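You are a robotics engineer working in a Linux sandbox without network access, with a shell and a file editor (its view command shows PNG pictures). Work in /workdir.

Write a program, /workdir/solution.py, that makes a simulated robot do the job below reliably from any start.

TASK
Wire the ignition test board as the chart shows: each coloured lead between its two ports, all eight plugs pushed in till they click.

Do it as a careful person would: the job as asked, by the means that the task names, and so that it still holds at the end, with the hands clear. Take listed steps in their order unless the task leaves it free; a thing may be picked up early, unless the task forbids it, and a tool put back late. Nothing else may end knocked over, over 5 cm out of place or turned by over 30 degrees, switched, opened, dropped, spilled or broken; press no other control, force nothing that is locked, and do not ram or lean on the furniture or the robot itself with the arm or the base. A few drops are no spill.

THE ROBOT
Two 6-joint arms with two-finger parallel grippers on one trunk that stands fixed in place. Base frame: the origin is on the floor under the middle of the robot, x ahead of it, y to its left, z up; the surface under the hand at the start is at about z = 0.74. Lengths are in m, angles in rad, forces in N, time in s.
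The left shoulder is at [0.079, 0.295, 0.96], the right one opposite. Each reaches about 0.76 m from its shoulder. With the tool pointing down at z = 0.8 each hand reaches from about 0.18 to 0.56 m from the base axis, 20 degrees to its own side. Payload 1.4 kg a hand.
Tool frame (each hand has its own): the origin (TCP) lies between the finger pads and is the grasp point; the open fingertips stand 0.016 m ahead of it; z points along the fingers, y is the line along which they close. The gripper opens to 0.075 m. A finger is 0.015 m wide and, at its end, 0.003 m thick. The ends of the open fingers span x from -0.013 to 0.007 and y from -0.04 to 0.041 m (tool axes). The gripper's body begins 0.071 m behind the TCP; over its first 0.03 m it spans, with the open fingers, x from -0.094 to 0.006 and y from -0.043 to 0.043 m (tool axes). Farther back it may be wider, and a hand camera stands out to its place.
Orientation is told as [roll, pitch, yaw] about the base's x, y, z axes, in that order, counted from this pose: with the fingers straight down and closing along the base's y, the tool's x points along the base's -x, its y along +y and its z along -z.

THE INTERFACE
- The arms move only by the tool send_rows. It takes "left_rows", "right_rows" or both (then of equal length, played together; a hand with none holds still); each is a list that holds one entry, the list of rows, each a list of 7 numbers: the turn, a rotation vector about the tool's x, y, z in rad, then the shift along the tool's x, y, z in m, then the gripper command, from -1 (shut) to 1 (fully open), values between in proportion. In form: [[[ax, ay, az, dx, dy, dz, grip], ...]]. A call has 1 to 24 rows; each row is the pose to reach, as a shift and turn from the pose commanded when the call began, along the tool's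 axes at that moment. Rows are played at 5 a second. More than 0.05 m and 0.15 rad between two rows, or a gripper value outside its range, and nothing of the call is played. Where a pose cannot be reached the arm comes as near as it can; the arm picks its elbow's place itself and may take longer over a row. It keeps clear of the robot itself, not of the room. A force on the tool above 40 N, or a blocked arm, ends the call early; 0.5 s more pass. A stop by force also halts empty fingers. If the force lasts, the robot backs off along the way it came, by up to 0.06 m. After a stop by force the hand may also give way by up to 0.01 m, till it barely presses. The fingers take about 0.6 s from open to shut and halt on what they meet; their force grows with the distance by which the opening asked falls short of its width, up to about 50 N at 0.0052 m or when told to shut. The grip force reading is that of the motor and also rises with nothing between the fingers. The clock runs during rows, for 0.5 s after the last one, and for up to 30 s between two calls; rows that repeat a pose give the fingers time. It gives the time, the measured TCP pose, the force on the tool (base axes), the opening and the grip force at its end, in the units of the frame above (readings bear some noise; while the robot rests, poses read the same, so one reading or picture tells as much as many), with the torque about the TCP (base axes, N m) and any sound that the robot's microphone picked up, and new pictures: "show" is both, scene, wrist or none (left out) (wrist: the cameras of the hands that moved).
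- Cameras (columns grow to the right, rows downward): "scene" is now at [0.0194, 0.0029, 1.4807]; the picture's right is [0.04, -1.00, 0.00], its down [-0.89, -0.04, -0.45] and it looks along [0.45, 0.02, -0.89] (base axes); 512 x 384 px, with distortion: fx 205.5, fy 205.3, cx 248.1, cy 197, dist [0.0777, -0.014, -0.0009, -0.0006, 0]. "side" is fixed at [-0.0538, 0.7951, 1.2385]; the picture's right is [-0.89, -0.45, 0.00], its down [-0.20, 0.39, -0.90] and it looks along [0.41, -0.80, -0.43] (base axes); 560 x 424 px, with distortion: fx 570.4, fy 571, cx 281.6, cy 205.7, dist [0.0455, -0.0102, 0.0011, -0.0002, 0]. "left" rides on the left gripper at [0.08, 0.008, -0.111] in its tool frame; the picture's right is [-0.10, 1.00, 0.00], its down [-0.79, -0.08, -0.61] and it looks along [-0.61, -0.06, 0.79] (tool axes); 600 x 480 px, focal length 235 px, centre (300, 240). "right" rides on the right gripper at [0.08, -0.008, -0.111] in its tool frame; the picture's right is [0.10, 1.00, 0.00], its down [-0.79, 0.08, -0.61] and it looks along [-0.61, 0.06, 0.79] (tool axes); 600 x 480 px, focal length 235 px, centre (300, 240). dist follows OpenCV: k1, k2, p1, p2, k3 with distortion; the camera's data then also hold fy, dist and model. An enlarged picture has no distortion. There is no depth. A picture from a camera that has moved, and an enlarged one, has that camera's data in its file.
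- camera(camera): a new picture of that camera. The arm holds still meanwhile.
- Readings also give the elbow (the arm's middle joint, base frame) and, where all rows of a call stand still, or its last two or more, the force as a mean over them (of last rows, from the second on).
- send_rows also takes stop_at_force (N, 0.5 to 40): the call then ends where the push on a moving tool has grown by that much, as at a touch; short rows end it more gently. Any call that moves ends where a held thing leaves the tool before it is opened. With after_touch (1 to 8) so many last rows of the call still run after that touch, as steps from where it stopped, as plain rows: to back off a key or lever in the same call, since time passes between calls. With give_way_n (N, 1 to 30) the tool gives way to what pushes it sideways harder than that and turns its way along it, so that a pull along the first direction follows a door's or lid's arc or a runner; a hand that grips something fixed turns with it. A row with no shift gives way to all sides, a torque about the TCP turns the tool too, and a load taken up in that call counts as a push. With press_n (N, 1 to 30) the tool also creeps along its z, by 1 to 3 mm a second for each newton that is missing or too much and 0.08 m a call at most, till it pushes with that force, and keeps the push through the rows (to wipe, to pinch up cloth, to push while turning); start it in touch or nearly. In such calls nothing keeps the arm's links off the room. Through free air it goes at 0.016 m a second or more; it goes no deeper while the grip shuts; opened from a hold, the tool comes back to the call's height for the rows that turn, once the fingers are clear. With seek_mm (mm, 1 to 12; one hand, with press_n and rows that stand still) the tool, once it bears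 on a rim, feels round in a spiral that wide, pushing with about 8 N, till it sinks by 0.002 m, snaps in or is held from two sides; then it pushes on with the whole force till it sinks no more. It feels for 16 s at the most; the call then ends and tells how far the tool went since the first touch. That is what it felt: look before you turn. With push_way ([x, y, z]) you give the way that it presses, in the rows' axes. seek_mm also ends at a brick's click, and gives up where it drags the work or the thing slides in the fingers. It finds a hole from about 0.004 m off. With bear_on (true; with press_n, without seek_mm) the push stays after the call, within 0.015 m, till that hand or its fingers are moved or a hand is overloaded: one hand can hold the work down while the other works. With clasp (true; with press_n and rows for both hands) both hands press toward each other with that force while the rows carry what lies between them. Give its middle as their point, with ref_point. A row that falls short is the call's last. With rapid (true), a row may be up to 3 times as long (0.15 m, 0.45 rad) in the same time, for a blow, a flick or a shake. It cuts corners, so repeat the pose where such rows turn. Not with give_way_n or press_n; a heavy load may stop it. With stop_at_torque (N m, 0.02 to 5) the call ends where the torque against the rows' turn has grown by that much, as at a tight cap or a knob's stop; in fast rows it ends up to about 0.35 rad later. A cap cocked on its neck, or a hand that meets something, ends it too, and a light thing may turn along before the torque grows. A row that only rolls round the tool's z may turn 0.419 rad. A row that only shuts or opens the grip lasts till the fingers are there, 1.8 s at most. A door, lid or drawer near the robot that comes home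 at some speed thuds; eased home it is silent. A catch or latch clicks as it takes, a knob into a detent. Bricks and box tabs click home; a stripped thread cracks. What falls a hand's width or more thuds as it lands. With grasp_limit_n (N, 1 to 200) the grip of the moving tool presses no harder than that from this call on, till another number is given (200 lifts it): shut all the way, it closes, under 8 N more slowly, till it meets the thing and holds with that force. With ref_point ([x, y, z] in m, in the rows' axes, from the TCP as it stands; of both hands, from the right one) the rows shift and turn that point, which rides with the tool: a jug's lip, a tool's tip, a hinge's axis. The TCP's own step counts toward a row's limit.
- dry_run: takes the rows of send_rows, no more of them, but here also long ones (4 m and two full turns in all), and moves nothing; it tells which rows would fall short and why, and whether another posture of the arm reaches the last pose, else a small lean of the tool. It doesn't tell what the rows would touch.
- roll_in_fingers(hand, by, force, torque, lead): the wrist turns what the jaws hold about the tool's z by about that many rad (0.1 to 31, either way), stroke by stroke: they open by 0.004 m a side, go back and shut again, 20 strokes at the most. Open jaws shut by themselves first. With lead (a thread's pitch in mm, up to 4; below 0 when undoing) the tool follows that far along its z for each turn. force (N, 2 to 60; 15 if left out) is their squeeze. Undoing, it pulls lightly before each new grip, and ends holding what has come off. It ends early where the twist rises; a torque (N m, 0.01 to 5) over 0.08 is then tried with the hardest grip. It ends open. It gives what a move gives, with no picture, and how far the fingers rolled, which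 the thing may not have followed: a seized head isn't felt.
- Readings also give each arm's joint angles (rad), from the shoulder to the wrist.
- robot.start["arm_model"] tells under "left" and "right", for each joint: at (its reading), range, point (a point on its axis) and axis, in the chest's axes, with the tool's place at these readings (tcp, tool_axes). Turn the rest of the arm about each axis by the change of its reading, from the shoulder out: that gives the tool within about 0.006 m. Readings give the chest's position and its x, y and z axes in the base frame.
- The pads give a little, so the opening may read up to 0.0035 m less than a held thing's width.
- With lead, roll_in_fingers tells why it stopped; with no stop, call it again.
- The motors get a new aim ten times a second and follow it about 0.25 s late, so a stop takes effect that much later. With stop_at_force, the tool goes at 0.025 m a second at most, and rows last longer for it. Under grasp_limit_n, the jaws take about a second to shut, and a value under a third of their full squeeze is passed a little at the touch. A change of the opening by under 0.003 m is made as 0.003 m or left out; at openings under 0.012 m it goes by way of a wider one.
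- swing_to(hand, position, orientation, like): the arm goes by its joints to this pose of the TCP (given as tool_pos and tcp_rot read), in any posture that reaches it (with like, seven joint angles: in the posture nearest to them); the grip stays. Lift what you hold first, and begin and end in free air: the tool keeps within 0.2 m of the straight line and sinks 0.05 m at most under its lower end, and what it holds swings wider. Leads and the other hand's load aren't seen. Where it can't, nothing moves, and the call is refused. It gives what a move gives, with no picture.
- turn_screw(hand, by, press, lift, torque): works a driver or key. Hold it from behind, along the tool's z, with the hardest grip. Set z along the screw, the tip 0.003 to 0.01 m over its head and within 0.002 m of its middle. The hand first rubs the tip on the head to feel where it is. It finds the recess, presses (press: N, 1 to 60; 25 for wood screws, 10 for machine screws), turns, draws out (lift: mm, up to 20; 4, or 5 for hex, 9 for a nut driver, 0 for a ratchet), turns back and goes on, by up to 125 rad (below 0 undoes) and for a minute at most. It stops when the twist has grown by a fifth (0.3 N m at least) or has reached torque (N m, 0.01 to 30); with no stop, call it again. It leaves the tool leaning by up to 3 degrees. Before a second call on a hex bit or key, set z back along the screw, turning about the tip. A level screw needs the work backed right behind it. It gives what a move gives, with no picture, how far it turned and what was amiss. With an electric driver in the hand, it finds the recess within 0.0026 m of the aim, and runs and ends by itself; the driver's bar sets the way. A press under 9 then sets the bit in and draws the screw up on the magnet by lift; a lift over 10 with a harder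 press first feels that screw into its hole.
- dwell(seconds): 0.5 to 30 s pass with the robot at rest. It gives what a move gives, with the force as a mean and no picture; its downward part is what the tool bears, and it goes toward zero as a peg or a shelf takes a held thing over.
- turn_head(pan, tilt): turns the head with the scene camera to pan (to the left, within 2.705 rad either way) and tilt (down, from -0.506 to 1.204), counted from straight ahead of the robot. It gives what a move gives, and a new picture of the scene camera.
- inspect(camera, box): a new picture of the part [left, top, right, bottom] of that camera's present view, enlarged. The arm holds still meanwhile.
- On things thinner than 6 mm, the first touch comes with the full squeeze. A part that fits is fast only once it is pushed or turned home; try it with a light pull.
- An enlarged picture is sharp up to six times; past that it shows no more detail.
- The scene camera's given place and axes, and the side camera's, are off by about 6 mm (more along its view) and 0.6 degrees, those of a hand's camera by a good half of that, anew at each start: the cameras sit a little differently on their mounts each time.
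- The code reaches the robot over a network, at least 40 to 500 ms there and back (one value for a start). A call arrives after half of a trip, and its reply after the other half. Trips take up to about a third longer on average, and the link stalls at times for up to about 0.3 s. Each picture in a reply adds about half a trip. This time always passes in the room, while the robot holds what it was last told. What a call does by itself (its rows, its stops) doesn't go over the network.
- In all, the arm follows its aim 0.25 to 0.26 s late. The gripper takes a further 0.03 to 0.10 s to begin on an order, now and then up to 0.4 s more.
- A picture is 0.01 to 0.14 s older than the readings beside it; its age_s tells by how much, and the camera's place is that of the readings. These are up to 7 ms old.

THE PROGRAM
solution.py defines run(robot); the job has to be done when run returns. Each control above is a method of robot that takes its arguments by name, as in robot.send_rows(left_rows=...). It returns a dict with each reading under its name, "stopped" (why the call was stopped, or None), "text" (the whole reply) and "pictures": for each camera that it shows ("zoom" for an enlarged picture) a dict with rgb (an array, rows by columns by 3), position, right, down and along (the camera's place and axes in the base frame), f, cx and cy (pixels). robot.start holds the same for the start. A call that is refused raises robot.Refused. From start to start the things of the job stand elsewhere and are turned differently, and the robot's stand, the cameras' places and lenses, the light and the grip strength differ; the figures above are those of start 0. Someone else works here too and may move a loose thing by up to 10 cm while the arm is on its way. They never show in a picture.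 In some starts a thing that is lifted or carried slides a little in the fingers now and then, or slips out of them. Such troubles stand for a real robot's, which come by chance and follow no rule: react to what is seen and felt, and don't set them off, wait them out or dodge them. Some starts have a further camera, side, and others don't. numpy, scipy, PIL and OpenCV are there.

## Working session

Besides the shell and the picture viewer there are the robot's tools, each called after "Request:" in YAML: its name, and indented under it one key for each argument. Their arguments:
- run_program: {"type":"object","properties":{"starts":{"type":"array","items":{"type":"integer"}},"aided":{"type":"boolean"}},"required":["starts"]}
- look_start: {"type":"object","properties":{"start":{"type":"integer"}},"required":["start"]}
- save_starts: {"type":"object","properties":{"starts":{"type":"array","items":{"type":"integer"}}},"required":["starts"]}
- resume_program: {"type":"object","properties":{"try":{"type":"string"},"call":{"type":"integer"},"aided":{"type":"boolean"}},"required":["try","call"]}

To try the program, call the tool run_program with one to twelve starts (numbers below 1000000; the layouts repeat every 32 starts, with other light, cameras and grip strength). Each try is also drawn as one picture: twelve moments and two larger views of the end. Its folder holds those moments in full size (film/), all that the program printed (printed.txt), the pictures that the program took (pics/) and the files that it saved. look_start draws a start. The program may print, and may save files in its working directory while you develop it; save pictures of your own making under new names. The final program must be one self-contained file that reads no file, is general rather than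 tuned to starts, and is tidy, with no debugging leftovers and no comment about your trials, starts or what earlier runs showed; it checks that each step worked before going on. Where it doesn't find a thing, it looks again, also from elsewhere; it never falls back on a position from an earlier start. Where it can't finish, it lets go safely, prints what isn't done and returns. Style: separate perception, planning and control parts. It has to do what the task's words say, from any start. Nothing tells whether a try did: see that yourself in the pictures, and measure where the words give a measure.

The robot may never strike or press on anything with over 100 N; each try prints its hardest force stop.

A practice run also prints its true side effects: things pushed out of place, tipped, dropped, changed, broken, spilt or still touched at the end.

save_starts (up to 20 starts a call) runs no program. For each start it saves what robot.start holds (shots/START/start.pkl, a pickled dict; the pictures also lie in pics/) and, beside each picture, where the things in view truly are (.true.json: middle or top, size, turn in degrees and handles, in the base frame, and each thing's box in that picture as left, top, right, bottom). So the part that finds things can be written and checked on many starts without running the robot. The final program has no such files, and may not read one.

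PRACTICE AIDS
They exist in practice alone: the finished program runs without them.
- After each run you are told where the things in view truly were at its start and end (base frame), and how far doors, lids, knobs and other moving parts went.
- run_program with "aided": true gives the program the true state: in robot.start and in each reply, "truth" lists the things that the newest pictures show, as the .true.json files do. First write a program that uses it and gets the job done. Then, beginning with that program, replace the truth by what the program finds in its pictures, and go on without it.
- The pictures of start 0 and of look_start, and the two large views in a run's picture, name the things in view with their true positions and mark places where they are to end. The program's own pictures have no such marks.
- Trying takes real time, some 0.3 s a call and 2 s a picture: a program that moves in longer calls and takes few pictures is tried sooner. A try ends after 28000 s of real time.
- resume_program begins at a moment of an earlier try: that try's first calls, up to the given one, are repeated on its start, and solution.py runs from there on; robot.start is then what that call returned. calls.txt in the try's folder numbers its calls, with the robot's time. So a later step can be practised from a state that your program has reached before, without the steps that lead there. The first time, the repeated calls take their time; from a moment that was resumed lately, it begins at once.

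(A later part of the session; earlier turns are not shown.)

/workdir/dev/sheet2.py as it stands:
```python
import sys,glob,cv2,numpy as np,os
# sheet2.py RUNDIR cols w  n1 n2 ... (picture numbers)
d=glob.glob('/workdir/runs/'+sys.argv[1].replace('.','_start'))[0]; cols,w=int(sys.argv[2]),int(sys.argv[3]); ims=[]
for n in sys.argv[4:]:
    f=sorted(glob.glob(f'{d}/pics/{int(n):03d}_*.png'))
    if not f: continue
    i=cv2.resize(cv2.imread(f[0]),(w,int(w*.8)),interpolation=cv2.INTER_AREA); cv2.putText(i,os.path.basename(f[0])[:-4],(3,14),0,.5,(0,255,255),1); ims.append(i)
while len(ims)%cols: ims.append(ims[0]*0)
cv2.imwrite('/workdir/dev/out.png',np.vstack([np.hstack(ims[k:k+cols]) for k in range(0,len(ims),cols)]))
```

View /workdir/runs/054_start351/film.png

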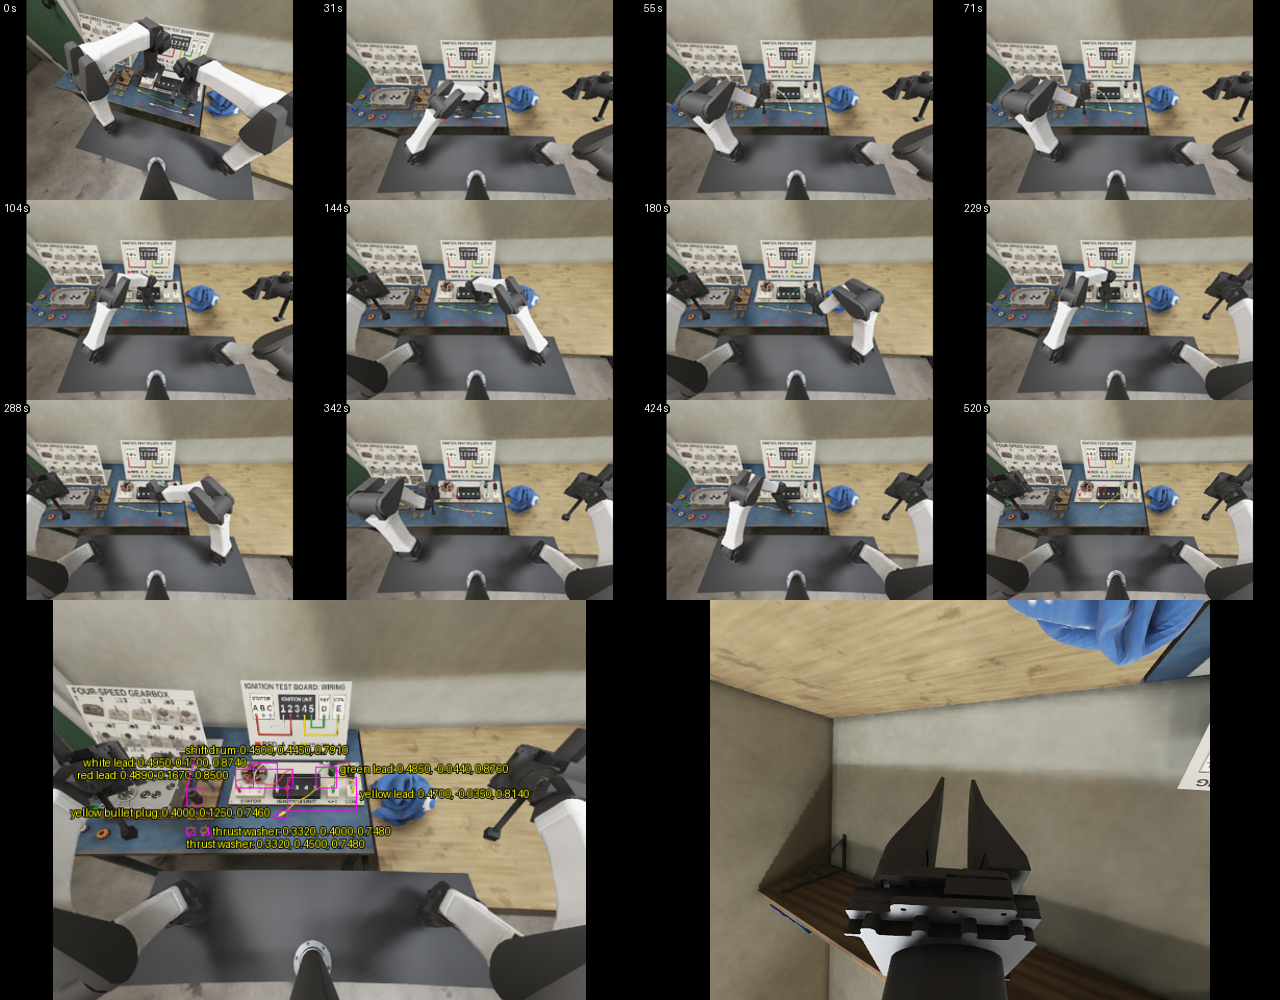

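```bash
cd /workdir; cat src/f_job.py
```

```text
NO_RUN_UP = np.zeros(3)
RUN_UP, MOST_GAP = 0.013, 0.0046
TOUCHING, HELD_UP = 0.018, 0.032
LIGHT_PUSH, FIRM_PUSHES = 8, (22, 26, 28)
MOST_SETBACKS = 40


def plug_surroundings(plug, margin):
    corners = np.array([[x, y, z] for x in (-1, 1) for y in (-1, 1) for z in (-1, 1)]) * margin
    return np.r_[plug.tip + corners, plug.at(-0.036) + corners]


def park(arm, swivel=0.5):
    """Hold the hand up and aside, where it hides nothing from the head, looking this far outward."""
    outward = np.sign(arm.chain.points[0, 1])
    goal = pose_for(USUAL_HOLD, upright(np.array([0.36, 0.47 * outward, 1.0])), -pointing(swivel * outward, 0))
    rise = max(0.97 - arm.tool[2, 3], 0)
    try:
        arm.travel([shifted(arm.tool, rise * UP), goal] if rise > 0.01 else [goal], 0.048)
    except Setback:
        if arm.tool[2, 3] < 0.88:
            arm.withdraw([0.1 * UP])
        arm.astray = True
    if arm.astray:
        arm.swing(goal)


def learn_mount(arm):
    """Learn how the camera sits on the hand, from its fingers as seen alike against two backgrounds."""
    shifts = []
    for swivel in (0.1, -0.25, 0.5, -0.5, 0.3, -0.08, -0.38):
        park(arm, swivel)
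        shift = arm.see_fingers()
        if shift is not None:
            if any(np.linalg.norm(shift - other) < 0.001 for other in shifts):
                return arm.correct_mount(shift)
            shifts.append(shift)
    print("The %s hand's camera does not see its fingers clearly." % arm.hand)
    if shifts:
        arm.correct_mount(np.median(shifts, 0))


class Transfer:
    """One hand takes one plug and seats it, or lays it down in a better place.

    held is the plug in the tool frame; side is where the camera stands once it is upright.
    free_wrist holds the wrist's joints as they stood before the hand came down.
    """

    def __init__(self, arm, planner, move, ports, anchor):
        self.arm, self.planner, self.board = arm, planner, planner.board
        self.move, self.ports, self.anchor = move, ports, anchor
        self.hole, self.first_seen = self.board.ports.get(move.port), move.plug.middle
        self.standing = self.board.port_holding(move.plug) is not None
        self.held = self.side = self.free_wrist = None
        self.pressed_dip, self.pushed_by, self.most_lean, self.opening = np.pi / 2, 0.0, np.pi, NARROW_OPENING
        arm.heard.clear()

    @property
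    def clicked(self):
        return any("snap" in sound or "click" in sound for sound in self.arm.heard)

    @property
    def plug(self):
        return self.held.moved(self.arm.tool)

    @property
    def depth(self):
        """How deep the held plug's pin is in its hole; zero if it is elsewhere.

        The push that makes it click may also shift it in the fingers.
        """
        offset = self.plug.tip - self.hole
        return max(-offset[2], 0.0) if np.linalg.norm(offset[:2]) < (0.015 if self.clicked else 0.005) else 0.0

    # ---- Taking the plug -------------------------------------------------------------

    def expected(self, plug):
        """How this plug will lie once the hand bears on the arch of its cable."""
        plug = flattened(plug, self.pressed_dip)
        return Plug(plug.at(self.pushed_by), plug.axis)

    def replan(self, plug):
        grasp = plan_grasp(self.arm.chain, self.board, self.expected(plug), self.most_lean)
        self.move = self.move._replace(plug=plug, grasp=grasp or self.move.grasp)
        if grasp is None:
            raise Setback("the %s plug lies out of reach" % self.move.colour)

    def over_plug(self, standoff):
        """The tool's pose for the planned grasp, drawn back by this much."""
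        _, held, side = self.move.grasp
        return shifted(pose_for(held, self.expected(self.move.plug), side), standoff * side)

    def sight(self):
        """Find the plug with the hand's camera, near where it was last seen; also gives its crowding."""
        arm, board, colour, last = self.arm, self.board, self.move.colour, self.move.plug
        flat, offsets = len(self.ports) == 2, np.arange(-0.14, 0.14, PLAN_STEP)
        plan = grid(offsets, offsets) + np.r_[last.middle[:2], board.ground(last.middle) + 0.007]
        seen = find_plugs([arm.camera.moved(arm.tool)], board, colour, plan, *((0, 0.12) if flat else (0.3, 0.4)))
        seen = [(np.linalg.norm(s.plug.middle - last.middle) + 0.1 * (s.plug.axis @ last.axis < 0.3), s)
                for s in seen if board.port_holding(s.plug) is None]
        distance, sighting = min(seen, key=lambda item: item[0], default=(np.inf, None))
        if distance < 0.14:
            view, slack = arm.zoom_on(plug_surroundings(sighting.plug, 0.008)), 0.15 if flat else 0.4
            plug = measure_plug(view, colour, sighting.plug, (0.002, 0.012), slack)
            if plug is not None:
                return plug, sighting.crowding
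        plug = measure_plug(arm.zoom_on(plug_surroundings(last, 0.018)), colour, last, (0.007, 0.012), 0.5)
        if plug is None and distance >= 0.14:
            self.planner.empty_places.append(self.first_seen)
            raise Setback("the %s plug was not under the hand" % colour)
        return plug or sighting.plug, 1.0

    def hover(self):
        """Bring the camera over the plug and turn the hand to suit it, following it if it has been moved."""
        arm = self.arm
        arm.opening = 0.06
        for attempt in range(6):
            last, goal = self.move.plug, shifted(self.over_plug(0.04), 0.015 * UP)
            near = np.linalg.norm(goal[:3, 3] - arm.tool[:3, 3]) < 0.12
            arm.travel([shifted(goal, (0.02 if near else 0.09) * UP), goal])
            arm.locate(self.board, True)
            plug, crowded = (last, 0.0) if self.standing else self.sight()
            stayed = np.linalg.norm(plug.middle - last.middle) < 0.03
            if stayed and attempt > 1 and plug.axis @ last.axis > 0.9:
                self.move = self.move._replace(plug=plug)
            else:
                self.replan(plug)
            goal, self.free_wrist = self.over_plug(0), arm.angles[3:]
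            if stayed and angle_between(arm.tool, goal) < 0.3:
                self.opening = ROOMY_OPENING if abs(goal[2, 1]) < 0.13 and crowded < 0.2 else NARROW_OPENING
                return
        raise Setback("the %s plug does not stay put" % self.move.colour)

    def step_in(self, standoff):
        """Move the open fingers to this distance over the plug, and look at it again.

        The hand turns only while it is well off the table.  Gives how far the wrist has since
        given way, which it does where the hand bears on something.
        """
        arm, (_, held, side), plug = self.arm, self.move.grasp, self.move.plug
        aloft = standoff > 0.02
        arm.opening = 0.04 if aloft else self.opening
        if aloft and arm.wrist_turn(self.over_plug(0)) > 0.025:
            arm.nudge_to(self.over_plug(0), RUN_UP * side, standoff * side)
            self.free_wrist = arm.angles[3:]
        else:
            arm.nudge_by(apply(self.over_plug(standoff), held.grip) - apply(arm.tool, held.grip), held.grip,
                         RUN_UP * side if standoff > 0 else NO_RUN_UP)
        if self.standing:
            self.locate()
        else:
            view = arm.zoom_on(plug_surroundings(plug, 0.006))
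            plug = (measure_plug(view, self.move.colour, plug, (0.0015, 0.002), 0.15)
                    or measure_plug(view, self.move.colour, plug, (0.006, 0.008), 0.4))
            if plug is None:
                self.planner.empty_places.append(self.first_seen)
                raise Setback("lost sight of the %s plug" % self.move.colour)
            self.move = self.move._replace(plug=plug)
        given = np.inf if arm.leaning else np.abs(arm.angles[3:] - self.free_wrist).max()
        if standoff > 0 and given < TOUCHING:
            arm.learn()
        return given

    def miss(self, plug):
        """How far this plug is from its place between the fingers: ahead, aside and below."""
        held = self.move.grasp.held
        offset = apply(inverse(self.arm.tool), plug.grip) - held.grip
        return np.array([held.axis, [0, 1, 0], -held.camera_side]) @ offset

    def descend(self, room):
        """Lower the open fingers round the plug, looking after each step, till they are there or held up.

        Gives how far the plug was pushed ahead in the step that brought them down.
        """
        for standoff, tolerances in ((0.024, (0.006, 0.006, 0.008)), (0.009, (0.003, 0.45 * room, 0.005))):
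            for _ in range(3):
                if self.step_in(standoff) > HELD_UP:
                    return 0.0
                if (np.abs(self.miss(self.expected(self.move.plug)) - [0, 0, standoff]) < tolerances).all():
                    break
        pushes = []
        for most_gap in (0.0015, 0.003, MOST_GAP):
            given = self.step_in(-0.002)
            ahead, aside, gap = self.miss(self.move.plug)
            pushes, self.pushed_by = pushes + [self.pushed_by + ahead], 0.0
            there = gap < (MOST_GAP if given > TOUCHING else most_gap) and abs(ahead) < 0.0045
            if there or given > HELD_UP or abs(aside) > room + 0.001:
                break
        return pushes[0]

    def close_in(self, particular):
        """Bring the open fingers round the plug and tell whether they can take it; if not, learn from it."""
        room, lean = self.opening / 2 - BODY_RADIUS, self.move.grasp.held.lean
        pushed_by = self.descend(room)
        plug = self.move.plug
        (ahead, aside, gap), lying = self.miss(plug), plug.moved(inverse(self.arm.tool))
        least_lean = min(lean - 0.08, LEAST_LEAN + 0.04) - 0.2 * (not particular)
        if (gap < MOST_GAP and abs(aside) < room + 0.001 and -0.0045 < ahead < (0.0045 if particular else 0.0065)
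                and abs(lying.axis[1]) < 0.45 and lying.lean > least_lean):
            return True
        if gap > MOST_GAP and abs(aside) < room + 0.001 and lying.lean > lean - 0.04:
            self.most_lean = lean - 0.06
        if len(self.ports) == 1 and plug.axis[2] > -0.8:
            self.pressed_dip, self.pushed_by = np.arcsin(-plug.axis[2]), np.clip(pushed_by, 0, 0.008)
        return False

    def pick(self):
        """Take the plug and lift it, unless it already stands in its port."""
        arm = self.arm
        for particular in (True, True, False):
            self.hover()
            if self.close_in(particular):
                break
            arm.withdraw([0.035 * self.move.grasp.side])
            self.replan(self.move.plug)
        else:
            raise Setback("could not get the fingers round the %s plug" % self.move.colour)
        lying = self.move.plug.moved(inverse(arm.tool))
        axis = unit(lying.axis * [1, 0, 1])
        arm.grip(0.0)
        self.check_grip()
        self.held = Plug(lying.grip * [1, 0, 1] + GRIP_BEHIND_FACE * axis, axis)
        if self.standing:
            self.side = unit(self.move.grasp.side * [1, 1, 0])
            self.locate()
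        else:
            arm.withdraw([0.05 * UP], 0.02)
        self.check_hold()

    def check_grip(self):
        if not 0.008 < self.arm.width < 0.0128:
            raise Setback("the %s hand does not hold a plug" % self.arm.hand)

    def check_hold(self):
        """Measure the plug in the hand anew; gives how far its tip has moved there."""
        self.check_grip()
        before = self.held
        held, share = measure_held(self.arm.zoom(plug_surroundings(before, 0.004)), before)
        if share < 0.3:
            raise Setback("the plug is not to be seen in the hand")
        self.held = held
        return np.linalg.norm(held.tip - before.tip)

    def fit_to_seat(self):
        held = self.held
        return LEAST_LEAN < held.lean < 1.05 and 0.004 < (held.face - TOE) @ held.axis < 0.019

    # ---- Seating it ------------------------------------------------------------------

    def locate(self, rough=False):
        """Find the hand's place by the board, if need be from a little higher and, in free air, farther back."""
        for _ in range(3):
            if self.arm.locate(self.board, rough) or self.clicked:
                return
            self.arm.withdraw([0.012 * UP + (0.025 * self.side if rough else 0)])
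        raise Setback("the %s hand's camera does not recognise the board" % self.arm.hand)

    def carry(self):
        """Stand the plug upright and bring it over its port from the front, in a posture fit for pushing."""
        arm, held = self.arm, self.held
        stands = plan_stands(arm.chain, self.board, self.move.port, held)
        if not stands:
            raise Setback("port %s is out of reach" % self.move.port)
        sunk = upright(self.hole - DETENT_DEPTH * UP)
        arm.prepare_for(pose_for(held, sunk, stands[0].side))
        self.side = next((stand.side for force in (24, 18) for stand in stands[:5]
                          if arm.could_press(pose_for(held, sunk, stand.side), -force * UP, held.face)), stands[0].side)
        trailing = self.anchor if len(self.ports) == 2 else None
        arm.travel([self.planner.approach(self.move, held, self.side, trailing),
                    pose_for(held, upright(self.hole + 0.03 * UP), self.side)], 0.03)
        self.check_grip()
        self.locate(True)
        self.check_hold()

    def line_up(self, target):
        """Bring the upright pin to just over the target."""
        arm = self.arm
        for attempt in range(10):
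            if not self.fit_to_seat():
                raise Setback("the plug sits badly in the hand")
            plug = self.plug
            miss, height = np.linalg.norm((plug.tip - target)[:2]), plug.tip[2] - target[2]
            tilt = np.linalg.norm(plug.axis[:2])
            if miss < 0.0009 + 0.00008 * attempt and height < 0.007 and tilt < 0.04:
                if self.check_hold() < 0.001:
                    return
                continue
            if tilt > (0.02 if height > 0.012 else 0.04):
                arm.nudge_to(pose_for(self.held, upright(target + 0.007 * UP), self.side), RUN_UP * UP)
            else:
                aim = target + (0.006 if height > 0.012 else 0.0035) * UP
                arm.nudge_by(aim - plug.tip, self.held.tip, RUN_UP * UP)
            self.check_grip()
            self.locate()
            if self.plug.tip[2] > target[2] + 0.0008:
                arm.learn()

    def push(self, force, depth, rows):
        """Push straight down on the plug, whose pin should come to this depth, and see where it got to.

        Where the robot's own body is in the way of the command, the push slants away from it.
        """
        arm = self.arm
        rest = shifted(arm.tool, (self.hole[2] - depth - self.plug.tip[2]) * UP)
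        pushes = [-force * share * (UP + slant * self.side)
                  for share, slant in ((1, 0), (1, 0.12), (0.85, 0.15), (0.7, 0.15))]
        if force > LIGHT_PUSH:
            pushes[0] = next((push for push in pushes[:-1] if arm.could_press(rest, push, self.held.face)), pushes[-1])
        arm.press(rest, pushes[0], self.held.face, rows)
        self.check_grip()
        self.locate()
        if not self.clicked:
            self.check_hold()

    def enter(self):
        """Set the tip on the hole and push lightly; where it stays on the rim, try along the line of sight."""
        arm = self.arm
        for short in np.array([0.8, 2.2, -0.8, 0.8, 3.4, -2.2]) * MM:
            target = self.hole + short * self.side
            self.line_up(target)
            for run_up in (RUN_UP * UP, NO_RUN_UP):
                arm.nudge_by(target - 0.003 * UP - self.plug.tip, self.held.tip, run_up)
                self.locate()
                if self.plug.tip[2] < target[2]:
                    break
            if self.plug.tip[2] < target[2] + 0.001 and np.linalg.norm((self.plug.tip - target)[:2]) < 0.003:
                self.push(LIGHT_PUSH, 0.005, 3)
                if self.depth > 0.0028:
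                    return
            arm.nudge_by(target + 0.005 * UP - self.plug.tip, self.held.tip, RUN_UP * UP)
            self.locate()
            self.check_hold()
        raise Setback("the pin did not find its hole")

    def push_home(self):
        """Push harder each time till the plug clicks, and once more if it then seems short; tell whether it is home."""
        for force in FIRM_PUSHES:
            if self.depth < 0.0028 or (self.held.face - TOE) @ self.held.axis < 0.002:
                break
            if not self.clicked:
                self.push(force, DETENT_DEPTH, 14)
            if self.clicked:
                if self.depth < PIN_LENGTH + 0.0002:
                    self.push(force, PIN_LENGTH, 14)
                break
        return self.depth > PIN_LENGTH - (0.0007 if self.clicked else 0.0004)

    def pull_out(self):
        """Draw the pin straight up out of its hole, harder each time."""
        arm, rest = self.arm, shifted(self.arm.tool, 0.03 * UP)
        for force in (0, 6, 12, 18):
            arm.press(rest, force * UP, self.held.face, 3)
            if self.plug.tip[2] > self.board.top + 0.006:
                return arm.heard.clear()
        self.held = None
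        raise Setback("the plug sticks in port %s" % self.move.port)

    def seat(self):
        """Bring the plug into its port.  One that goes in but does not click is left there, to be gripped anew."""
        for attempt in range(2):
            brought = attempt > 0 or self.side is None
            if brought:
                self.carry()
                self.enter()
            if self.push_home():
                self.board.seated.add(self.move.port)
            if self.move.port in self.board.seated or brought and self.depth > 0.006:
                self.held = None
                self.arm.grip(NARROW_OPENING)
                self.arm.withdraw([-0.085 * self.arm.tool[:3, 2]])
                return
            self.pull_out()
        raise Setback("the plug did not click")

    # ---- Laying it down --------------------------------------------------------------

    def lay_down(self):
        arm, move, anchor = self.arm, self.move, self.anchor
        if anchor is None:
            anchor = move.plug.middle - SHORTEST_LEAD * unit(move.plug.axis * [1, 1, 0])
        goal = self.planner.resting_place(move, self.held, anchor, self.ports)
        if self.side is not None:
            self.pull_out()
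            arm.travel([self.planner.approach(move, self.held, self.side, None)], 0.03)
        arm.travel([shifted(goal, 0.06 * UP), shifted(goal, 0.02 * UP)], 0.03)
        arm.locate(self.board, True)
        arm.nudge_to(goal, NO_RUN_UP)
        self.held = None

    def clear_off(self):
        """Put down what the hand still holds, and park it."""
        arm = self.arm
        for _ in range(3):
            try:
                if self.held is not None and arm.width > 0.002:
                    self.lay_down()
                if arm.opening < NARROW_OPENING:
                    arm.grip(ROOMY_OPENING)
                    arm.withdraw([-0.04 * arm.tool[:3, 2]])
                return park(arm)
            except Setback as trouble:
                print("While clearing off:", trouble)

    def carry_out(self):
        try:
            self.pick()
            if self.move.port and self.fit_to_seat():
                self.seat()
        finally:
            self.clear_off()


class Job:
    """The wiring, from the first look to the last."""

    def __init__(self, robot):
        self.robot = robot
        self.arms = {hand: Arm(robot, hand) for hand in ("left", "right")}
        self.board = self.scene = self.planner = None
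        self.wires = {}

    def open_ports(self, colour):
        return [port for port, wire in self.wires.items() if wire == colour and port not in self.board.seated]

    @property
    def begun_port(self):
        """The port of the last move that seated nothing; it may have left its plug standing there."""
        return next((move.port for move in reversed(self.planner.failures) if move.port), None)

    def scene_zoom(self, frame, xs, ys, zs):
        corners = apply(frame, [[x, y, z] for x in xs for y in ys for z in zs])
        return View(self.robot.inspect(camera="scene", box=self.scene.box(corners))["pictures"]["zoom"])

    def find_board(self):
        for pan, tilt in ((0, 1.05), (0.25, 0.95), (-0.25, 0.95), (0, 0.8)):
            self.scene = View(self.robot.turn_head(pan=pan, tilt=tilt)["pictures"]["scene"])
            frame = spot_board(self.scene)
            if frame is None:
                continue
            try:
                self.wires = self.wires or read_chart(self.scene_zoom(frame, (0.2, 0.33), (-0.21, 0.21), (0.05, 0.2)))
                halves = [self.scene_zoom(frame, (-0.05, 0.05), ys, (0,)) for ys in ((-0.03, 0.27), (-0.27, 0.03))]
                return Board(halves, frame)
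            except Setback as trouble:
                print("Looking again:", trouble)
        raise Setback("the board and its chart were not found")

    def prepare(self):
        for arm in self.arms.values():
            learn_mount(arm)
        self.board = self.find_board()
        self.planner = Planner({hand: arm.chain for hand, arm in self.arms.items()}, self.board)

    def head_views(self, xs):
        return [self.scene_zoom(self.board.frame, xs, ys, (-PORT_HEIGHT,)).moved(self.board.scene_error)
                for ys in ((-0.04, 0.33), (-0.33, 0.04))]

    def hand_views(self, arm):
        """Pictures of half the board and the table before it, taken from above by a hand's camera."""
        middle = 0.15 * np.sign(arm.chain.points[0, 1])
        try:
            arm.travel([pose(np.diag([-1.0, 1.0, -1.0]), self.board.point([-0.11, middle, 0.17]))])
            arm.locate(self.board, True)
            return [arm.zoom_on(self.board.point(grid(xs, [middle - 0.17, middle + 0.17], -PORT_HEIGHT)))
                    for xs in ((-0.24, -0.08), (-0.12, 0.1))]
        finally:
            park(arm)

    def lying_plugs(self, views, colour, xs):
        """The plugs of a colour that lie in this strip of the table."""
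        board, planner = self.board, self.planner
        plan = board.point(grid(np.arange(*xs, PLAN_STEP), np.arange(-0.35, 0.35, PLAN_STEP), 0.007 - PORT_HEIGHT))
        sightings = find_plugs(views, board, colour, plan, planner.usual_dip(colour, self.open_ports(colour)), 0.1)
        return [planner.corrected(colour, s) for s in sightings if not planner.mistaken(s.plug)]

    def loose_plugs(self, views, colour, xs, least_score=LIKELY):
        """The plugs of a colour that have yet to be seated, lying or standing in their ports, the likeliest first."""
        sightings, ports = self.lying_plugs(views, colour, xs), self.open_ports(colour)
        for port in ports:
            hole = self.board.ports[port]
            score = standing_score(views, colour, hole) + 0.2 * (port == self.begun_port)
            if score > least_score:
                sightings.append(Sighting(Plug(hole + 0.0055 * UP, -UP), score, None, 0.0))
        return sorted(sightings, key=lambda s: -s.score)[:len(ports)]

    def check_seated(self, views):
        """Count a port as open again if no plug shows in it and one too many lies loose."""
        for port in sorted(self.board.seated):
            colour = self.wires[port]
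            if standing_score(views, colour, self.board.ports[port]) < LIKELY:
                lying = self.lying_plugs(views, colour, (-0.27, 0.04))
                if sum(s.score > SURE for s in lying) > len(self.open_ports(colour)):
                    print("Port %s has lost its plug." % port)
                    self.board.seated.remove(port)

    def survey(self):
        """Check the seated plugs, and find the others of each unfinished lead, looking again where need be."""
        def certainty(sightings):
            return sightings[0].score if sightings else 0.0

        views = self.head_views((-0.25, 0.05))
        self.check_seated(views)
        found = {colour: self.loose_plugs(views, colour, (-0.27, 0.04))
                 for colour in COLOURS if self.open_ports(colour)}
        doubtful = [colour for colour in found if certainty(found[colour]) < SURE]
        if doubtful:
            behind = self.head_views((-0.06, 0.24))
            for colour in doubtful:
                found[colour] = max(found[colour], self.loose_plugs(behind, colour, (-0.04, 0.24)), key=certainty)
        if found and max(map(certainty, found.values())) < SURE:
            above = [self.hand_views(arm) for arm in self.arms.values()]
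            for colour in found:
                options = [self.loose_plugs(half, colour, (-0.27, 0.12)) for half in above]
                options.append(found[colour] or self.loose_plugs(views, colour, (-0.27, 0.04), FAINT))
                found[colour] = max(options, key=certainty)
        return found

    def choose(self, loose):
        moves = [move for colour, sightings in loose.items()
                 for move in self.planner.lead_moves(colour, sightings, self.open_ports(colour))]
        if not moves:
            raise Setback("no loose plug was seen within reach")
        return min(moves, key=lambda move: move.cost)

    def other_end(self, move, loose):
        """Where the other end of the moved lead is, if that is known."""
        ends = [self.board.ports[port] for port in self.board.seated if self.wires[port] == move.colour]
        ends += [s.plug.middle for s in loose[move.colour] if s.plug is not move.plug]
        return ends[0] if ends else None

    def wire(self):
        setbacks = 0
        while setbacks < MOST_SETBACKS:
            transfer = None
            try:
                loose = self.survey()
                if not loose:
                    return
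                move = self.choose(loose)
                transfer = Transfer(self.arms[move.hand], self.planner, move, self.open_ports(move.colour),
                                    self.other_end(move, loose))
                transfer.carry_out()
            except Setback as trouble:
                print("Setback:", trouble)
            if transfer is None:
                setbacks += 8
                self.planner.empty_places.clear()
            elif transfer.move.port not in self.board.seated:
                setbacks += 1
                self.planner.failures.append(transfer.move)


def run(robot):
    job = Job(robot)
    try:
        job.prepare()
    except Setback as trouble:
        print("Nothing is wired:", trouble)
        return
    job.wire()
    undone = [port for colour in COLOURS for port in job.open_ports(colour)]
    if undone:
        print("Not done:", ", ".join("%s plug in port %s" % (job.wires[port], port) for port in undone))
    else:
        print("All eight plugs have clicked into their ports.")
```

```bash
cd /workdir; ls runs/054_start351/pics | tail -12; python3 dev/sheet2.py 054.351 4 400 408 409 411 413 415 416 418 420 421 424 428 431; grep -n "stop\|force" runs/054_start351/calls.txt | head
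```

```text
459_right.json
459_right.png
460_zoom.json
460_zoom.png
464_right.json
464_right.png
468_zoom.json
468_zoom.png
469_zoom.json
469_zoom.png
471_left.json
471_left.png
```

```bash
cd /workdir; ls runs/054_start351/pics | grep png | tail -34 | tr '\n' ' '; cat dev/sheet2.py; python3 dev/sheet2.py 054.351 4 400 422 423 430 432 433 435 437 439 446 447 451 453 455 456 459 460 464 468 469 471
```

```text
401_zoom.png 403_left.png 405_left.png 407_left.png 409_left.png 410_zoom.png 412_left.png 414_left.png 415_zoom.png 419_left.png 420_zoom.png 423_left.png 427_zoom.png 428_zoom.png 430_right.png 431_zoom.png 433_zoom.png 436_zoom.png 438_zoom.png 441_zoom.png 445_right.png 446_zoom.png 448_right.png 450_right.png 452_right.png 454_right.png 455_zoom.png 457_right.png 459_right.png 460_zoom.png 464_right.png 468_zoom.png 469_zoom.png 471_left.png import sys,glob,cv2,numpy as np,os
# sheet2.py RUNDIR cols w  n1 n2 ... (picture numbers)
d=glob.glob('/workdir/runs/'+sys.argv[1].replace('.','_start'))[0]; cols,w=int(sys.argv[2]),int(sys.argv[3]); ims=[]
for n in sys.argv[4:]:
    f=sorted(glob.glob(f'{d}/pics/{int(n):03d}_*.png'))
    if not f: continue
    i=cv2.resize(cv2.imread(f[0]),(w,int(w*.8)),interpolation=cv2.INTER_AREA); cv2.putText(i,os.path.basename(f[0])[:-4],(3,14),0,.5,(0,255,255),1); ims.append(i)
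while len(ims)%cols: ims.append(ims[0]*0)
cv2.imwrite('/workdir/dev/out.png',np.vstack([np.hstack(ims[k:k+cols]) for k in range(0,len(ims),cols)]))
```

```bash
cd /workdir; python3 dev/sheet2.py 054.351 4 400 427 428 430 431 433 436 438 441 445 446 452 455 460 464 468 471
```

```text
(no output)
```

View /workdir/dev/out.png

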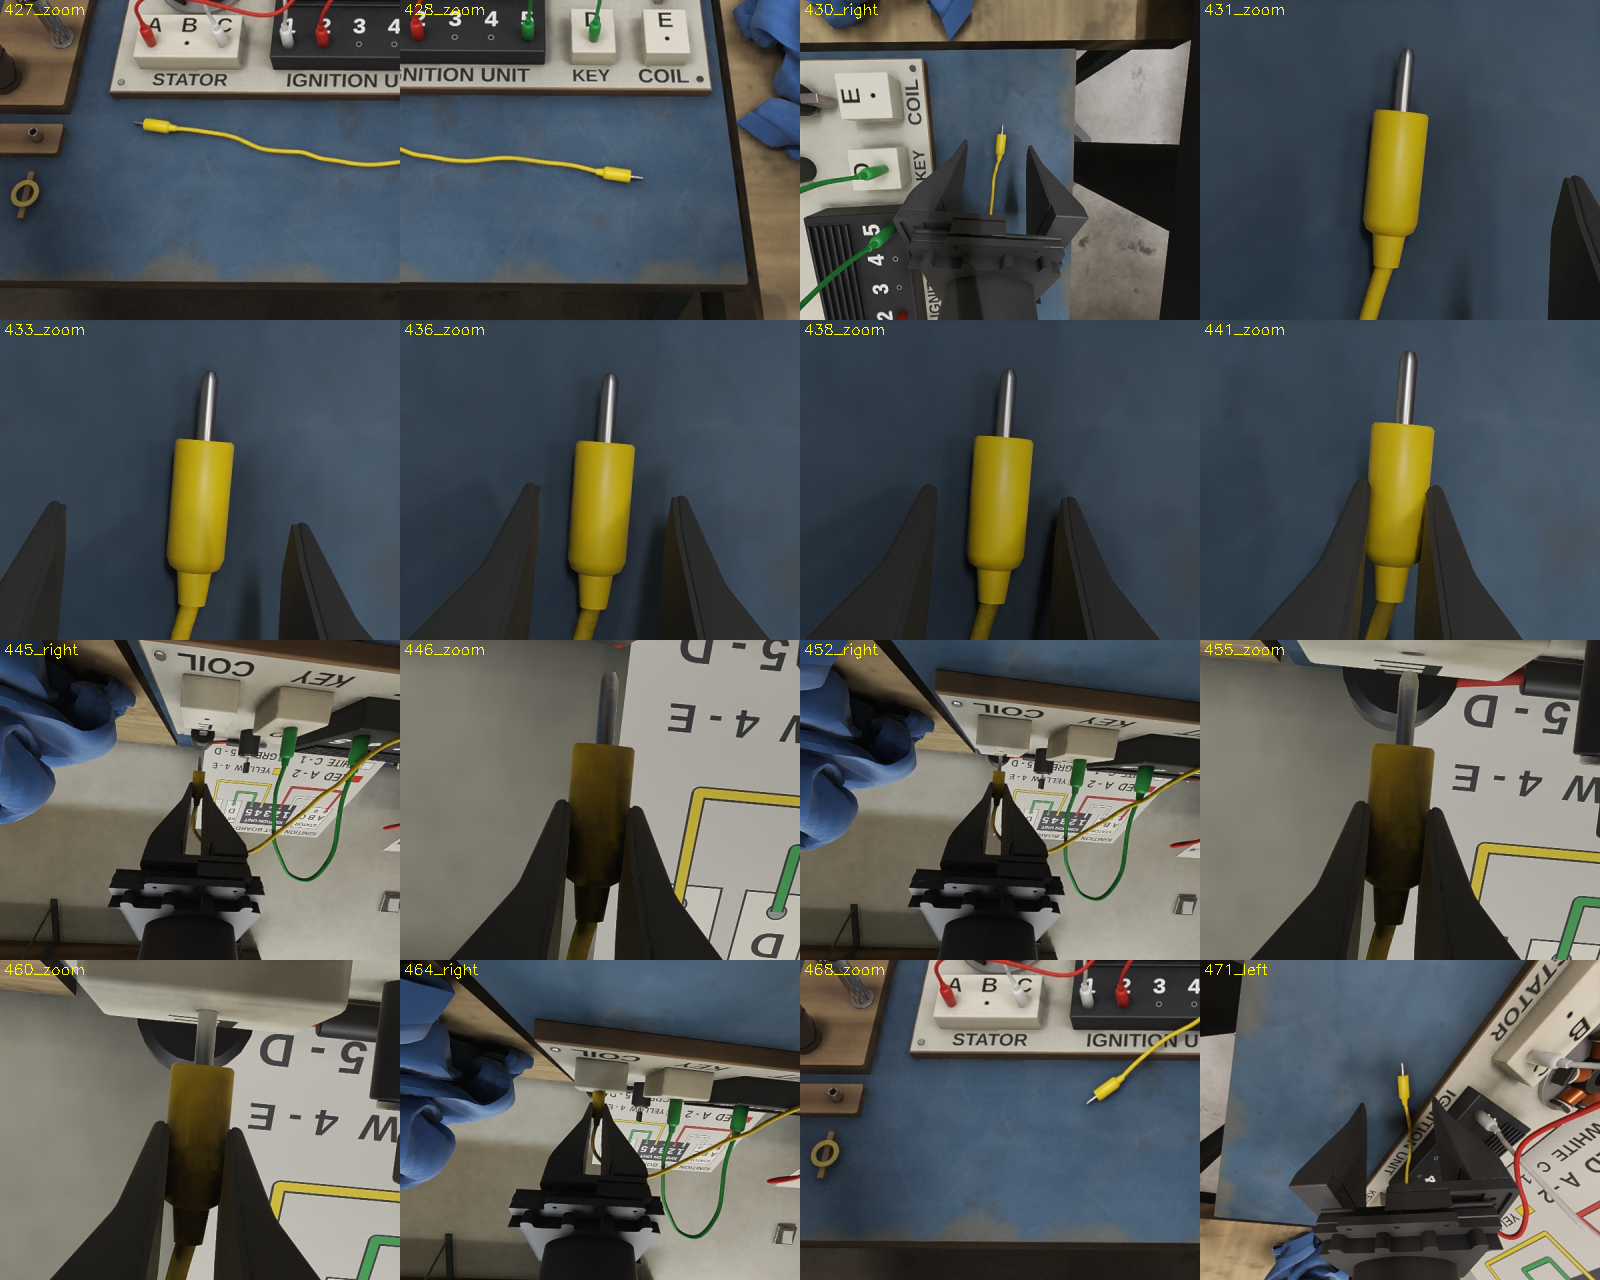

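```bash
cd /workdir; cat src/b_board.py | head -330
```

```text
# ======================================================================================
# Perception
# ======================================================================================

class View:
    """A picture and the camera that took it."""

    def __init__(self, picture):
        axes = np.c_[picture["right"], picture["down"], picture["along"]]
        self.pose = pose(Rotation.from_matrix(axes).as_matrix(), picture["position"])
        self.rgb = np.asarray(picture["rgb"], np.float32)
        self.grey = self.rgb.mean(-1)
        self.size = np.array(self.grey.shape[::-1])
        self.focal = np.array([picture["f"], picture.get("fy") or picture["f"]], float)
        self.centre = np.array([picture["cx"], picture["cy"]], float)
        self.distortion = picture.get("dist")
        self._tints = {}

    @property
    def eye(self):
        return self.pose[:3, 3]

    def moved(self, frame):
        view = copy.copy(self)
        view.pose = frame @ self.pose
        return view

    def tint(self, colour):
        if colour not in self._tints:
            scale = self.pixels_per_metre(self.on_level(self.size / 2, TABLE_Z))
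            self._tints[colour] = without_glare(colour_map(self.rgb, colour), self.grey, 5 * MM * scale)
        return self._tints[colour]

    def depth(self, points):
        return (points - self.eye) @ self.pose[:3, 2]

    def pixels_per_metre(self, point):
        return self.focal[0] / max(self.depth(point), 0.03)

    def project(self, points):
        local = (points - self.eye) @ self.pose[:3, :3]
        flat = local[..., :2] / np.maximum(local[..., 2:], 1e-3)
        if self.distortion is not None:
            k1, k2, p1, p2, k3 = self.distortion
            x, y = flat[..., :1], flat[..., 1:]
            r2 = np.minimum(x * x + y * y, 4.0)
            flat = flat * (1 + r2 * (k1 + r2 * (k2 + r2 * k3))) + np.concatenate(
                [2 * p1 * x * y + p2 * (r2 + 2 * x * x), p1 * (r2 + 2 * y * y) + 2 * p2 * x * y], -1)
        return flat * self.focal + self.centre

    def ray(self, pixel):
        return unit(self.pose[:3, :3] @ np.r_[(pixel - self.centre) / self.focal, 1.0])

    def on_level(self, pixel, z):
        ray = self.ray(pixel)
        return self.eye + ray * (z - self.eye[2]) / ray[2]

    def border(self, point):
        """How many pixels inside the picture a point shows."""
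        pixel = self.project(point)
        return min(*pixel, *(self.size - pixel))

    def sample(self, image, points, quality=cv2.INTER_LINEAR):
        """The image's values at a two-dimensional array of points; zero outside it."""
        pixels = np.clip(self.project(points) - 0.5, -9, 9999).astype(np.float32)
        return cv2.remap(image, pixels[..., 0], pixels[..., 1], quality)

    def box(self, points, most=6.0):
        """The part of the picture to enlarge so that it shows all these points."""
        pixels = self.project(np.reshape(points, (-1, 3)))
        low, high = pixels.min(0), pixels.max(0)
        size = self.size * np.clip(((high - low) / self.size).max(), 1 / most, 1)
        corner = np.clip((low + high - size) / 2, 0, self.size - size)
        return [float(v) for v in (*corner, *(corner + size))]


def best_index(scores):
    return np.array(np.unravel_index(np.argmax(scores), scores.shape))


def summit(scores):
    """The best score's place as (column, row), between pixels; None at the edge."""
    row, col = best_index(scores)
    if not (0 < row < scores.shape[0] - 1 and 0 < col < scores.shape[1] - 1):
        return None
    w = scores[row - 1:row + 2, col - 1:col + 2].astype(float)
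    mixed = (w[2, 2] + w[0, 0] - w[0, 2] - w[2, 0]) / 4
    curve = np.array([[w[1, 2] + w[1, 0] - 2 * w[1, 1], mixed],
                      [mixed, w[2, 1] + w[0, 1] - 2 * w[1, 1]]])
    if np.linalg.det(curve) <= 0:
        return None
    slope = np.array([w[1, 2] - w[1, 0], w[2, 1] - w[0, 1]]) / 2
    return np.array([col, row]) - np.clip(np.linalg.solve(curve, slope), -1, 1)


# ---- The board -----------------------------------------------------------------------

def board_frame(x, y, yaw):
    return pose(turn(yaw * UP), [x, y, TABLE_Z + PORT_HEIGHT])


def spot_board(view):
    """The board's rough frame, from its black unit on its pale plate; None if unseen."""
    step = 4 * MM
    xs, ys = np.arange(0.15, 0.95, step), np.arange(-0.7, 0.7, step)
    local = grid(np.arange(-0.085, 0.17, step), np.arange(-0.26, 0.26, step))
    model = np.where(local[..., 0] < PLATE_FRONT - 0.008, 0.4, 1.0).astype(np.float32)
    model[(np.abs(local[..., 0] - 0.038) < 0.057) & (np.abs(local[..., 1]) < 0.094)] = 0
    best_score, best = 0.6, None
    for yaw in np.radians(np.arange(-30, 31, 3)):
        plan = grid(xs, ys, TABLE_Z + PORT_HEIGHT - 0.01) @ turn(yaw * UP).T
        scores = cv2.matchTemplate(view.sample(view.grey, plan), model, cv2.TM_CCOEFF_NORMED)
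        if scores.max() > best_score:
            origin = plan[tuple(best_index(scores))] - turn(yaw * UP) @ local[0, 0]
            best_score, best = scores.max(), board_frame(*origin[:2], yaw)
    return best


def hole_scores(view, frame, name, reach, step):
    """How much each place round a port's nominal one looks like its open hole."""
    radius = np.linalg.norm(grid(*[np.arange(-12, 13) * step] * 2), axis=-1)
    model = ramp(radius, 1.5 * MM, 2.6 * MM)
    if name.isdigit():
        model = model * (1 - ramp(radius, 2.6 * MM, 3.7 * MM))
    offsets = np.arange(-reach - 12, reach + 13) * step
    image = view.sample(view.grey, apply(frame, grid(offsets, PORT_Y[name] + offsets)), cv2.INTER_CUBIC)
    return cv2.matchTemplate(image, model.astype(np.float32), cv2.TM_CCOEFF_NORMED)


def clearest(views, point):
    return max(views, key=lambda view: view.border(point))


def find_holes(views, frame):
    """For each port whose hole is seen, the view that shows it and its pixel there."""
    step, reach, slack = 0.5 * MM, 70, 20
    owner = {name: clearest(views, apply(frame, [0, y, 0])) for name, y in PORT_Y.items()}
    scores = {name: hole_scores(owner[name], frame, name, reach, step) for name in PORT_Y}
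    spread = {name: cv2.dilate(s, np.ones((7, 19))) for name, s in scores.items()}
    options = []
    for slant in np.radians(np.arange(-2.4, 2.5, 0.6)):
        for stretch in (0, -0.02, 0.02, -0.04, 0.04):
            skew = {name: np.round([slant * y / step, stretch * y / step]).astype(int) for name, y in PORT_Y.items()}
            total = sum(np.roll(spread[name], -skew[name], (0, 1)) for name in PORT_Y)[slack:-slack, slack:-slack]
            options.append((total.max(), best_index(total) + slack, skew))
    _, middle, skew = max(options, key=lambda option: option[0])
    holes = {}
    for name, y in PORT_Y.items():
        top, left = np.maximum(middle + skew[name] - (7, 13), 0)
        window = scores[name][top:top + 15, left:left + 27]
        peak = summit(window)
        if peak is not None and window.max() > 0.6:
            offset = (peak[::-1] + (top, left) - reach) * step
            holes[name] = owner[name], owner[name].project(apply(frame, [offset[0], y + offset[1], 0]))
    return holes


Landmark = namedtuple("Landmark", "middle corners image")


class Board:
    """The test board: its place, its ports and the look of its printing."""

    def __init__(self, views, rough):
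        holes = find_holes(views, rough)
        if len(holes) < len(PORT_Y):
            raise Setback("the board's ports were not all seen")
        eye = views[0].eye

        def misfit(x):
            error, frame = twist(x[3:], eye), board_frame(*x[:3])
            misses = [view.moved(error).project(apply(frame, [0, PORT_Y[name], 0])) - pixel
                      for name, (view, pixel) in holes.items()]
            return np.r_[np.ravel(misses) / 0.4, x[3:6] / 0.008, x[6:] / 0.007]

        fit = least_squares(misfit, np.r_[rough[:2, 3], turn_vector(rough[:3, :3])[2], np.zeros(6)])
        if np.abs(fit.fun[:2 * len(holes)]).max() > 5:
            raise Setback("the board's ports do not line up")
        self.frame = board_frame(*fit.x[:3])
        self.scene_error = twist(fit.x[3:], eye)
        self.top = self.frame[2, 3]
        self.seated = set()
        self.ports = {name: view.moved(self.scene_error).on_level(pixel, self.top)
                      for name, (view, pixel) in holes.items()}
        views = [view.moved(self.scene_error) for view in views]
        patches = [(0, y, 0, 0.008, 0.010) for y in PORT_Y.values()]
        patches += [(LETTER_X, y, 0, 0.0115, 0.014) for y in PORT_Y.values()]
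        labels = [self._landmark(views, LABEL_X, y, PLATE_HEIGHT - PORT_HEIGHT, 0.0095, 0.012)
                  for y in np.linspace(-0.256, 0.256, 39)]
        ink = np.array([label.image[12:-12, 30:-30].std(1).mean() for label in labels])
        self.landmarks = [self._landmark(views, *patch) for patch in patches]
        self.landmarks += [label for label, amount in zip(labels, ink) if amount > 0.2 * ink.max()]

    def _landmark(self, views, x, y, z, half_x, half_y):
        xs, ys = (np.linspace(-half, half, int(half / (0.15 * MM))) for half in (half_x, half_y))
        points = self.point(grid(x + xs, y + ys, z))
        view = clearest(views, self.point([x, y, z]))
        return Landmark(self.point([x, y, z]), points[[0, 0, -1, -1], [0, -1, -1, 0]],
                        view.sample(view.grey, points, cv2.INTER_CUBIC))

    def point(self, local):
        return apply(self.frame, local)

    def local(self, points):
        return apply(inverse(self.frame), points)

    def port_holding(self, plug):
        """The port in which this plug stands, or None."""
        for name, hole in self.ports.items():
            if plug.axis[2] < -0.95 and plug.tip[2] < self.top and np.linalg.norm((plug.tip - hole)[:2]) < 0.007:
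                return name
        return None

    def ground(self, points, margin=0.0):
        """The height of the table, the plate or the port blocks under, or this near, these points."""
        x, y, _ = np.moveaxis(self.local(points), -1, 0)
        on_plate = (x > PLATE_FRONT - margin) & (x < PLATE_BACK) & (np.abs(y) < PLATE_SIDE + margin)
        blocks = (np.abs(y) < 0.094 + margin) & (x < 0.093)
        for port_y in PORT_Y.values():
            blocks = blocks | ((np.abs(y - port_y) < 0.021 + margin) & (x < 0.034))
        return TABLE_Z + np.where(blocks & (x > BLOCK_FRONT - margin), PORT_HEIGHT, on_plate * PLATE_HEIGHT)

    def obstacles(self, points, margin):
        """As ground, with the seated plugs and the parts that stand behind the ports."""
        x, y, _ = self.local(points).T
        heights = np.where(x > 0.035, self.top + 0.015, self.ground(points, margin))
        for port in self.seated:
            heights[np.hypot(x, y - PORT_Y[port]) < 0.012 + 2 * margin] = self.top + 0.042
        return heights


def landmark_scores(view, landmark, reach):
    """Correlation of a landmark with the view, for shifts up to reach; None if unseen."""
    corners = view.project(landmark.corners) - 0.5
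    if view.depth(landmark.corners).min() < 0.04 or cv2.contourArea(corners.astype(np.float32)) < 50:
        return None
    low, high = np.floor(corners.min(0)).astype(int), np.ceil(corners.max(0)).astype(int) + 1
    first, last = np.maximum(low - reach, 0), np.minimum(high + reach, view.size)
    if (last - first < high - low + 2).any():
        return None
    rows, cols = landmark.image.shape
    warp = cv2.getPerspectiveTransform(
        np.float32([[0, 0], [cols - 1, 0], [cols - 1, rows - 1], [0, rows - 1]]),
        np.float32((corners - low + 0.5) * 3 - 0.5))
    size = tuple(int(v) for v in high - low)
    model, inside = (
        cv2.resize(cv2.warpPerspective(image, warp, (3 * size[0], 3 * size[1]), borderMode=mode),
                   size, interpolation=cv2.INTER_AREA)
        for image, mode in ((landmark.image, cv2.BORDER_REPLICATE),
                            (np.ones_like(landmark.image), cv2.BORDER_CONSTANT)))
    inside = (inside > 0.9).astype(np.float32)
    count = inside.sum()
    if count < 30:
        return None
    model = (model - (model * inside).sum() / count) * inside
    image = view.grey[first[1]:last[1], first[0]:last[0]]
    image = image - image.mean()
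    total, squares = (cv2.matchTemplate(v, inside, cv2.TM_CCORR) for v in (image, image * image))
    contrast = np.sqrt(np.maximum(squares - total ** 2 / count, 0) + 9 * count)
    found = cv2.matchTemplate(image, model / np.linalg.norm(model), cv2.TM_CCORR) / contrast
    scores = np.zeros((2 * reach + 1, 2 * reach + 1), np.float32)
    left, top = first - low + reach
    scores[top:top + found.shape[0], left:left + found.shape[1]] = found
    return scores


def likely_turns(view, board, reach):
    """The small turns of the camera that bring most landmarks onto the picture, the best first."""
    votes = np.zeros((2 * reach + 1, 2 * reach + 1), np.float32)
    for landmark in board.landmarks:
        scores = landmark_scores(view, landmark, reach)
        if scores is not None:
            votes += cv2.dilate(ramp(scores, 0.55, 1), np.ones((13, 13)))
    votes = cv2.GaussianBlur(votes, (0, 0), 3)
    peaks = np.argwhere((votes == cv2.dilate(votes, np.ones((19, 19)))) & (votes > 0.2 * votes.max()))
    peaks = (np.array(sorted(peaks, key=lambda peak: -votes[tuple(peak)])[:4]) - reach) * 0.8 / view.focal[0]
    return [np.r_[view.pose[:3, :3] @ [down, -right, 0], 0, 0, 0] for down, right in peaks]


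def match_landmarks(view, board, change, stages):
    """Refine a camera's turn and shift; gives the weight of the landmarks that then agree, and the result."""
    for reach, spread in stages:
        placed, found = view.moved(twist(change, view.eye)), []
        for landmark in board.landmarks:
            scores = landmark_scores(placed, landmark, reach)
            peak = None if scores is None or scores.max() < 0.65 else summit(scores)
            if peak is not None:
                found.append((landmark.middle, placed.project(landmark.middle) + peak - reach, scores.max() - 0.55))
        if len(found) < 4:
            return 0.0, change
        points, pixels, merits = (np.array(values) for values in zip(*found))

        def misses(x):
            return view.moved(twist(x, view.eye)).project(points) - pixels

        for scale in (3 * spread, 1.5 * spread, spread):
            weights = 1 / scale / (1 + (misses(change) ** 2).sum(1, keepdims=True) / (2 * scale) ** 2)
            change = least_squares(
                lambda x: np.r_[(misses(x) * weights).ravel(), x[:3] / 0.06, x[3:] / 0.012],
                change, method="lm").x
    agree = np.linalg.norm(misses(change), axis=1) < 1.0
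    return merits[agree].sum() * (agree.sum() >= max(5, 0.6 * len(found))), change


def register(view, board, rough):
    """The motion that puts a hand camera where the board shows it to be, or None.

    The holes look alike, so a rough match has to beat those one port to either side.
    """
    def weight(fit):
        return fit[0] * (1 - np.linalg.norm(fit[1][3:]) / 0.1)

    fine = [(9, 1.2), (4, 0.6), (3, 0.4)]
    fits = [match_landmarks(view, board, np.zeros(6), fine)]
    if rough:
        fits += [match_landmarks(view, board, change, [(22, 4.0), (12, 2.0)] + fine)
                 for change in likely_turns(view, board, 56)]
        best, pitch = max(fits, key=weight)[1], np.r_[0, 0, 0, board.ports["2"] - board.ports["3"]]
        fits += [match_landmarks(view, board, best + way * pitch, [(12, 2.0)] + fine) for way in (-1, 1)]
    best = max(fits, key=weight)
    return twist(best[1], view.eye) if weight(best) > 0 else None


# ---- Colours and the chart -----------------------------------------------------------

def colour_map(rgb, colour):
    """From 0 to 1, how much each pixel looks like a lead of this colour."""
    r, g, b = np.moveaxis(cv2.GaussianBlur(rgb, (0, 0), 0.7), -1, 0)
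    if colour == "red":
        return ramp((r - np.maximum(g, b)) / (r + 20), 0.2, 0.42) * ramp((g - b) / (r + 20), 0.3, 0.18)
```

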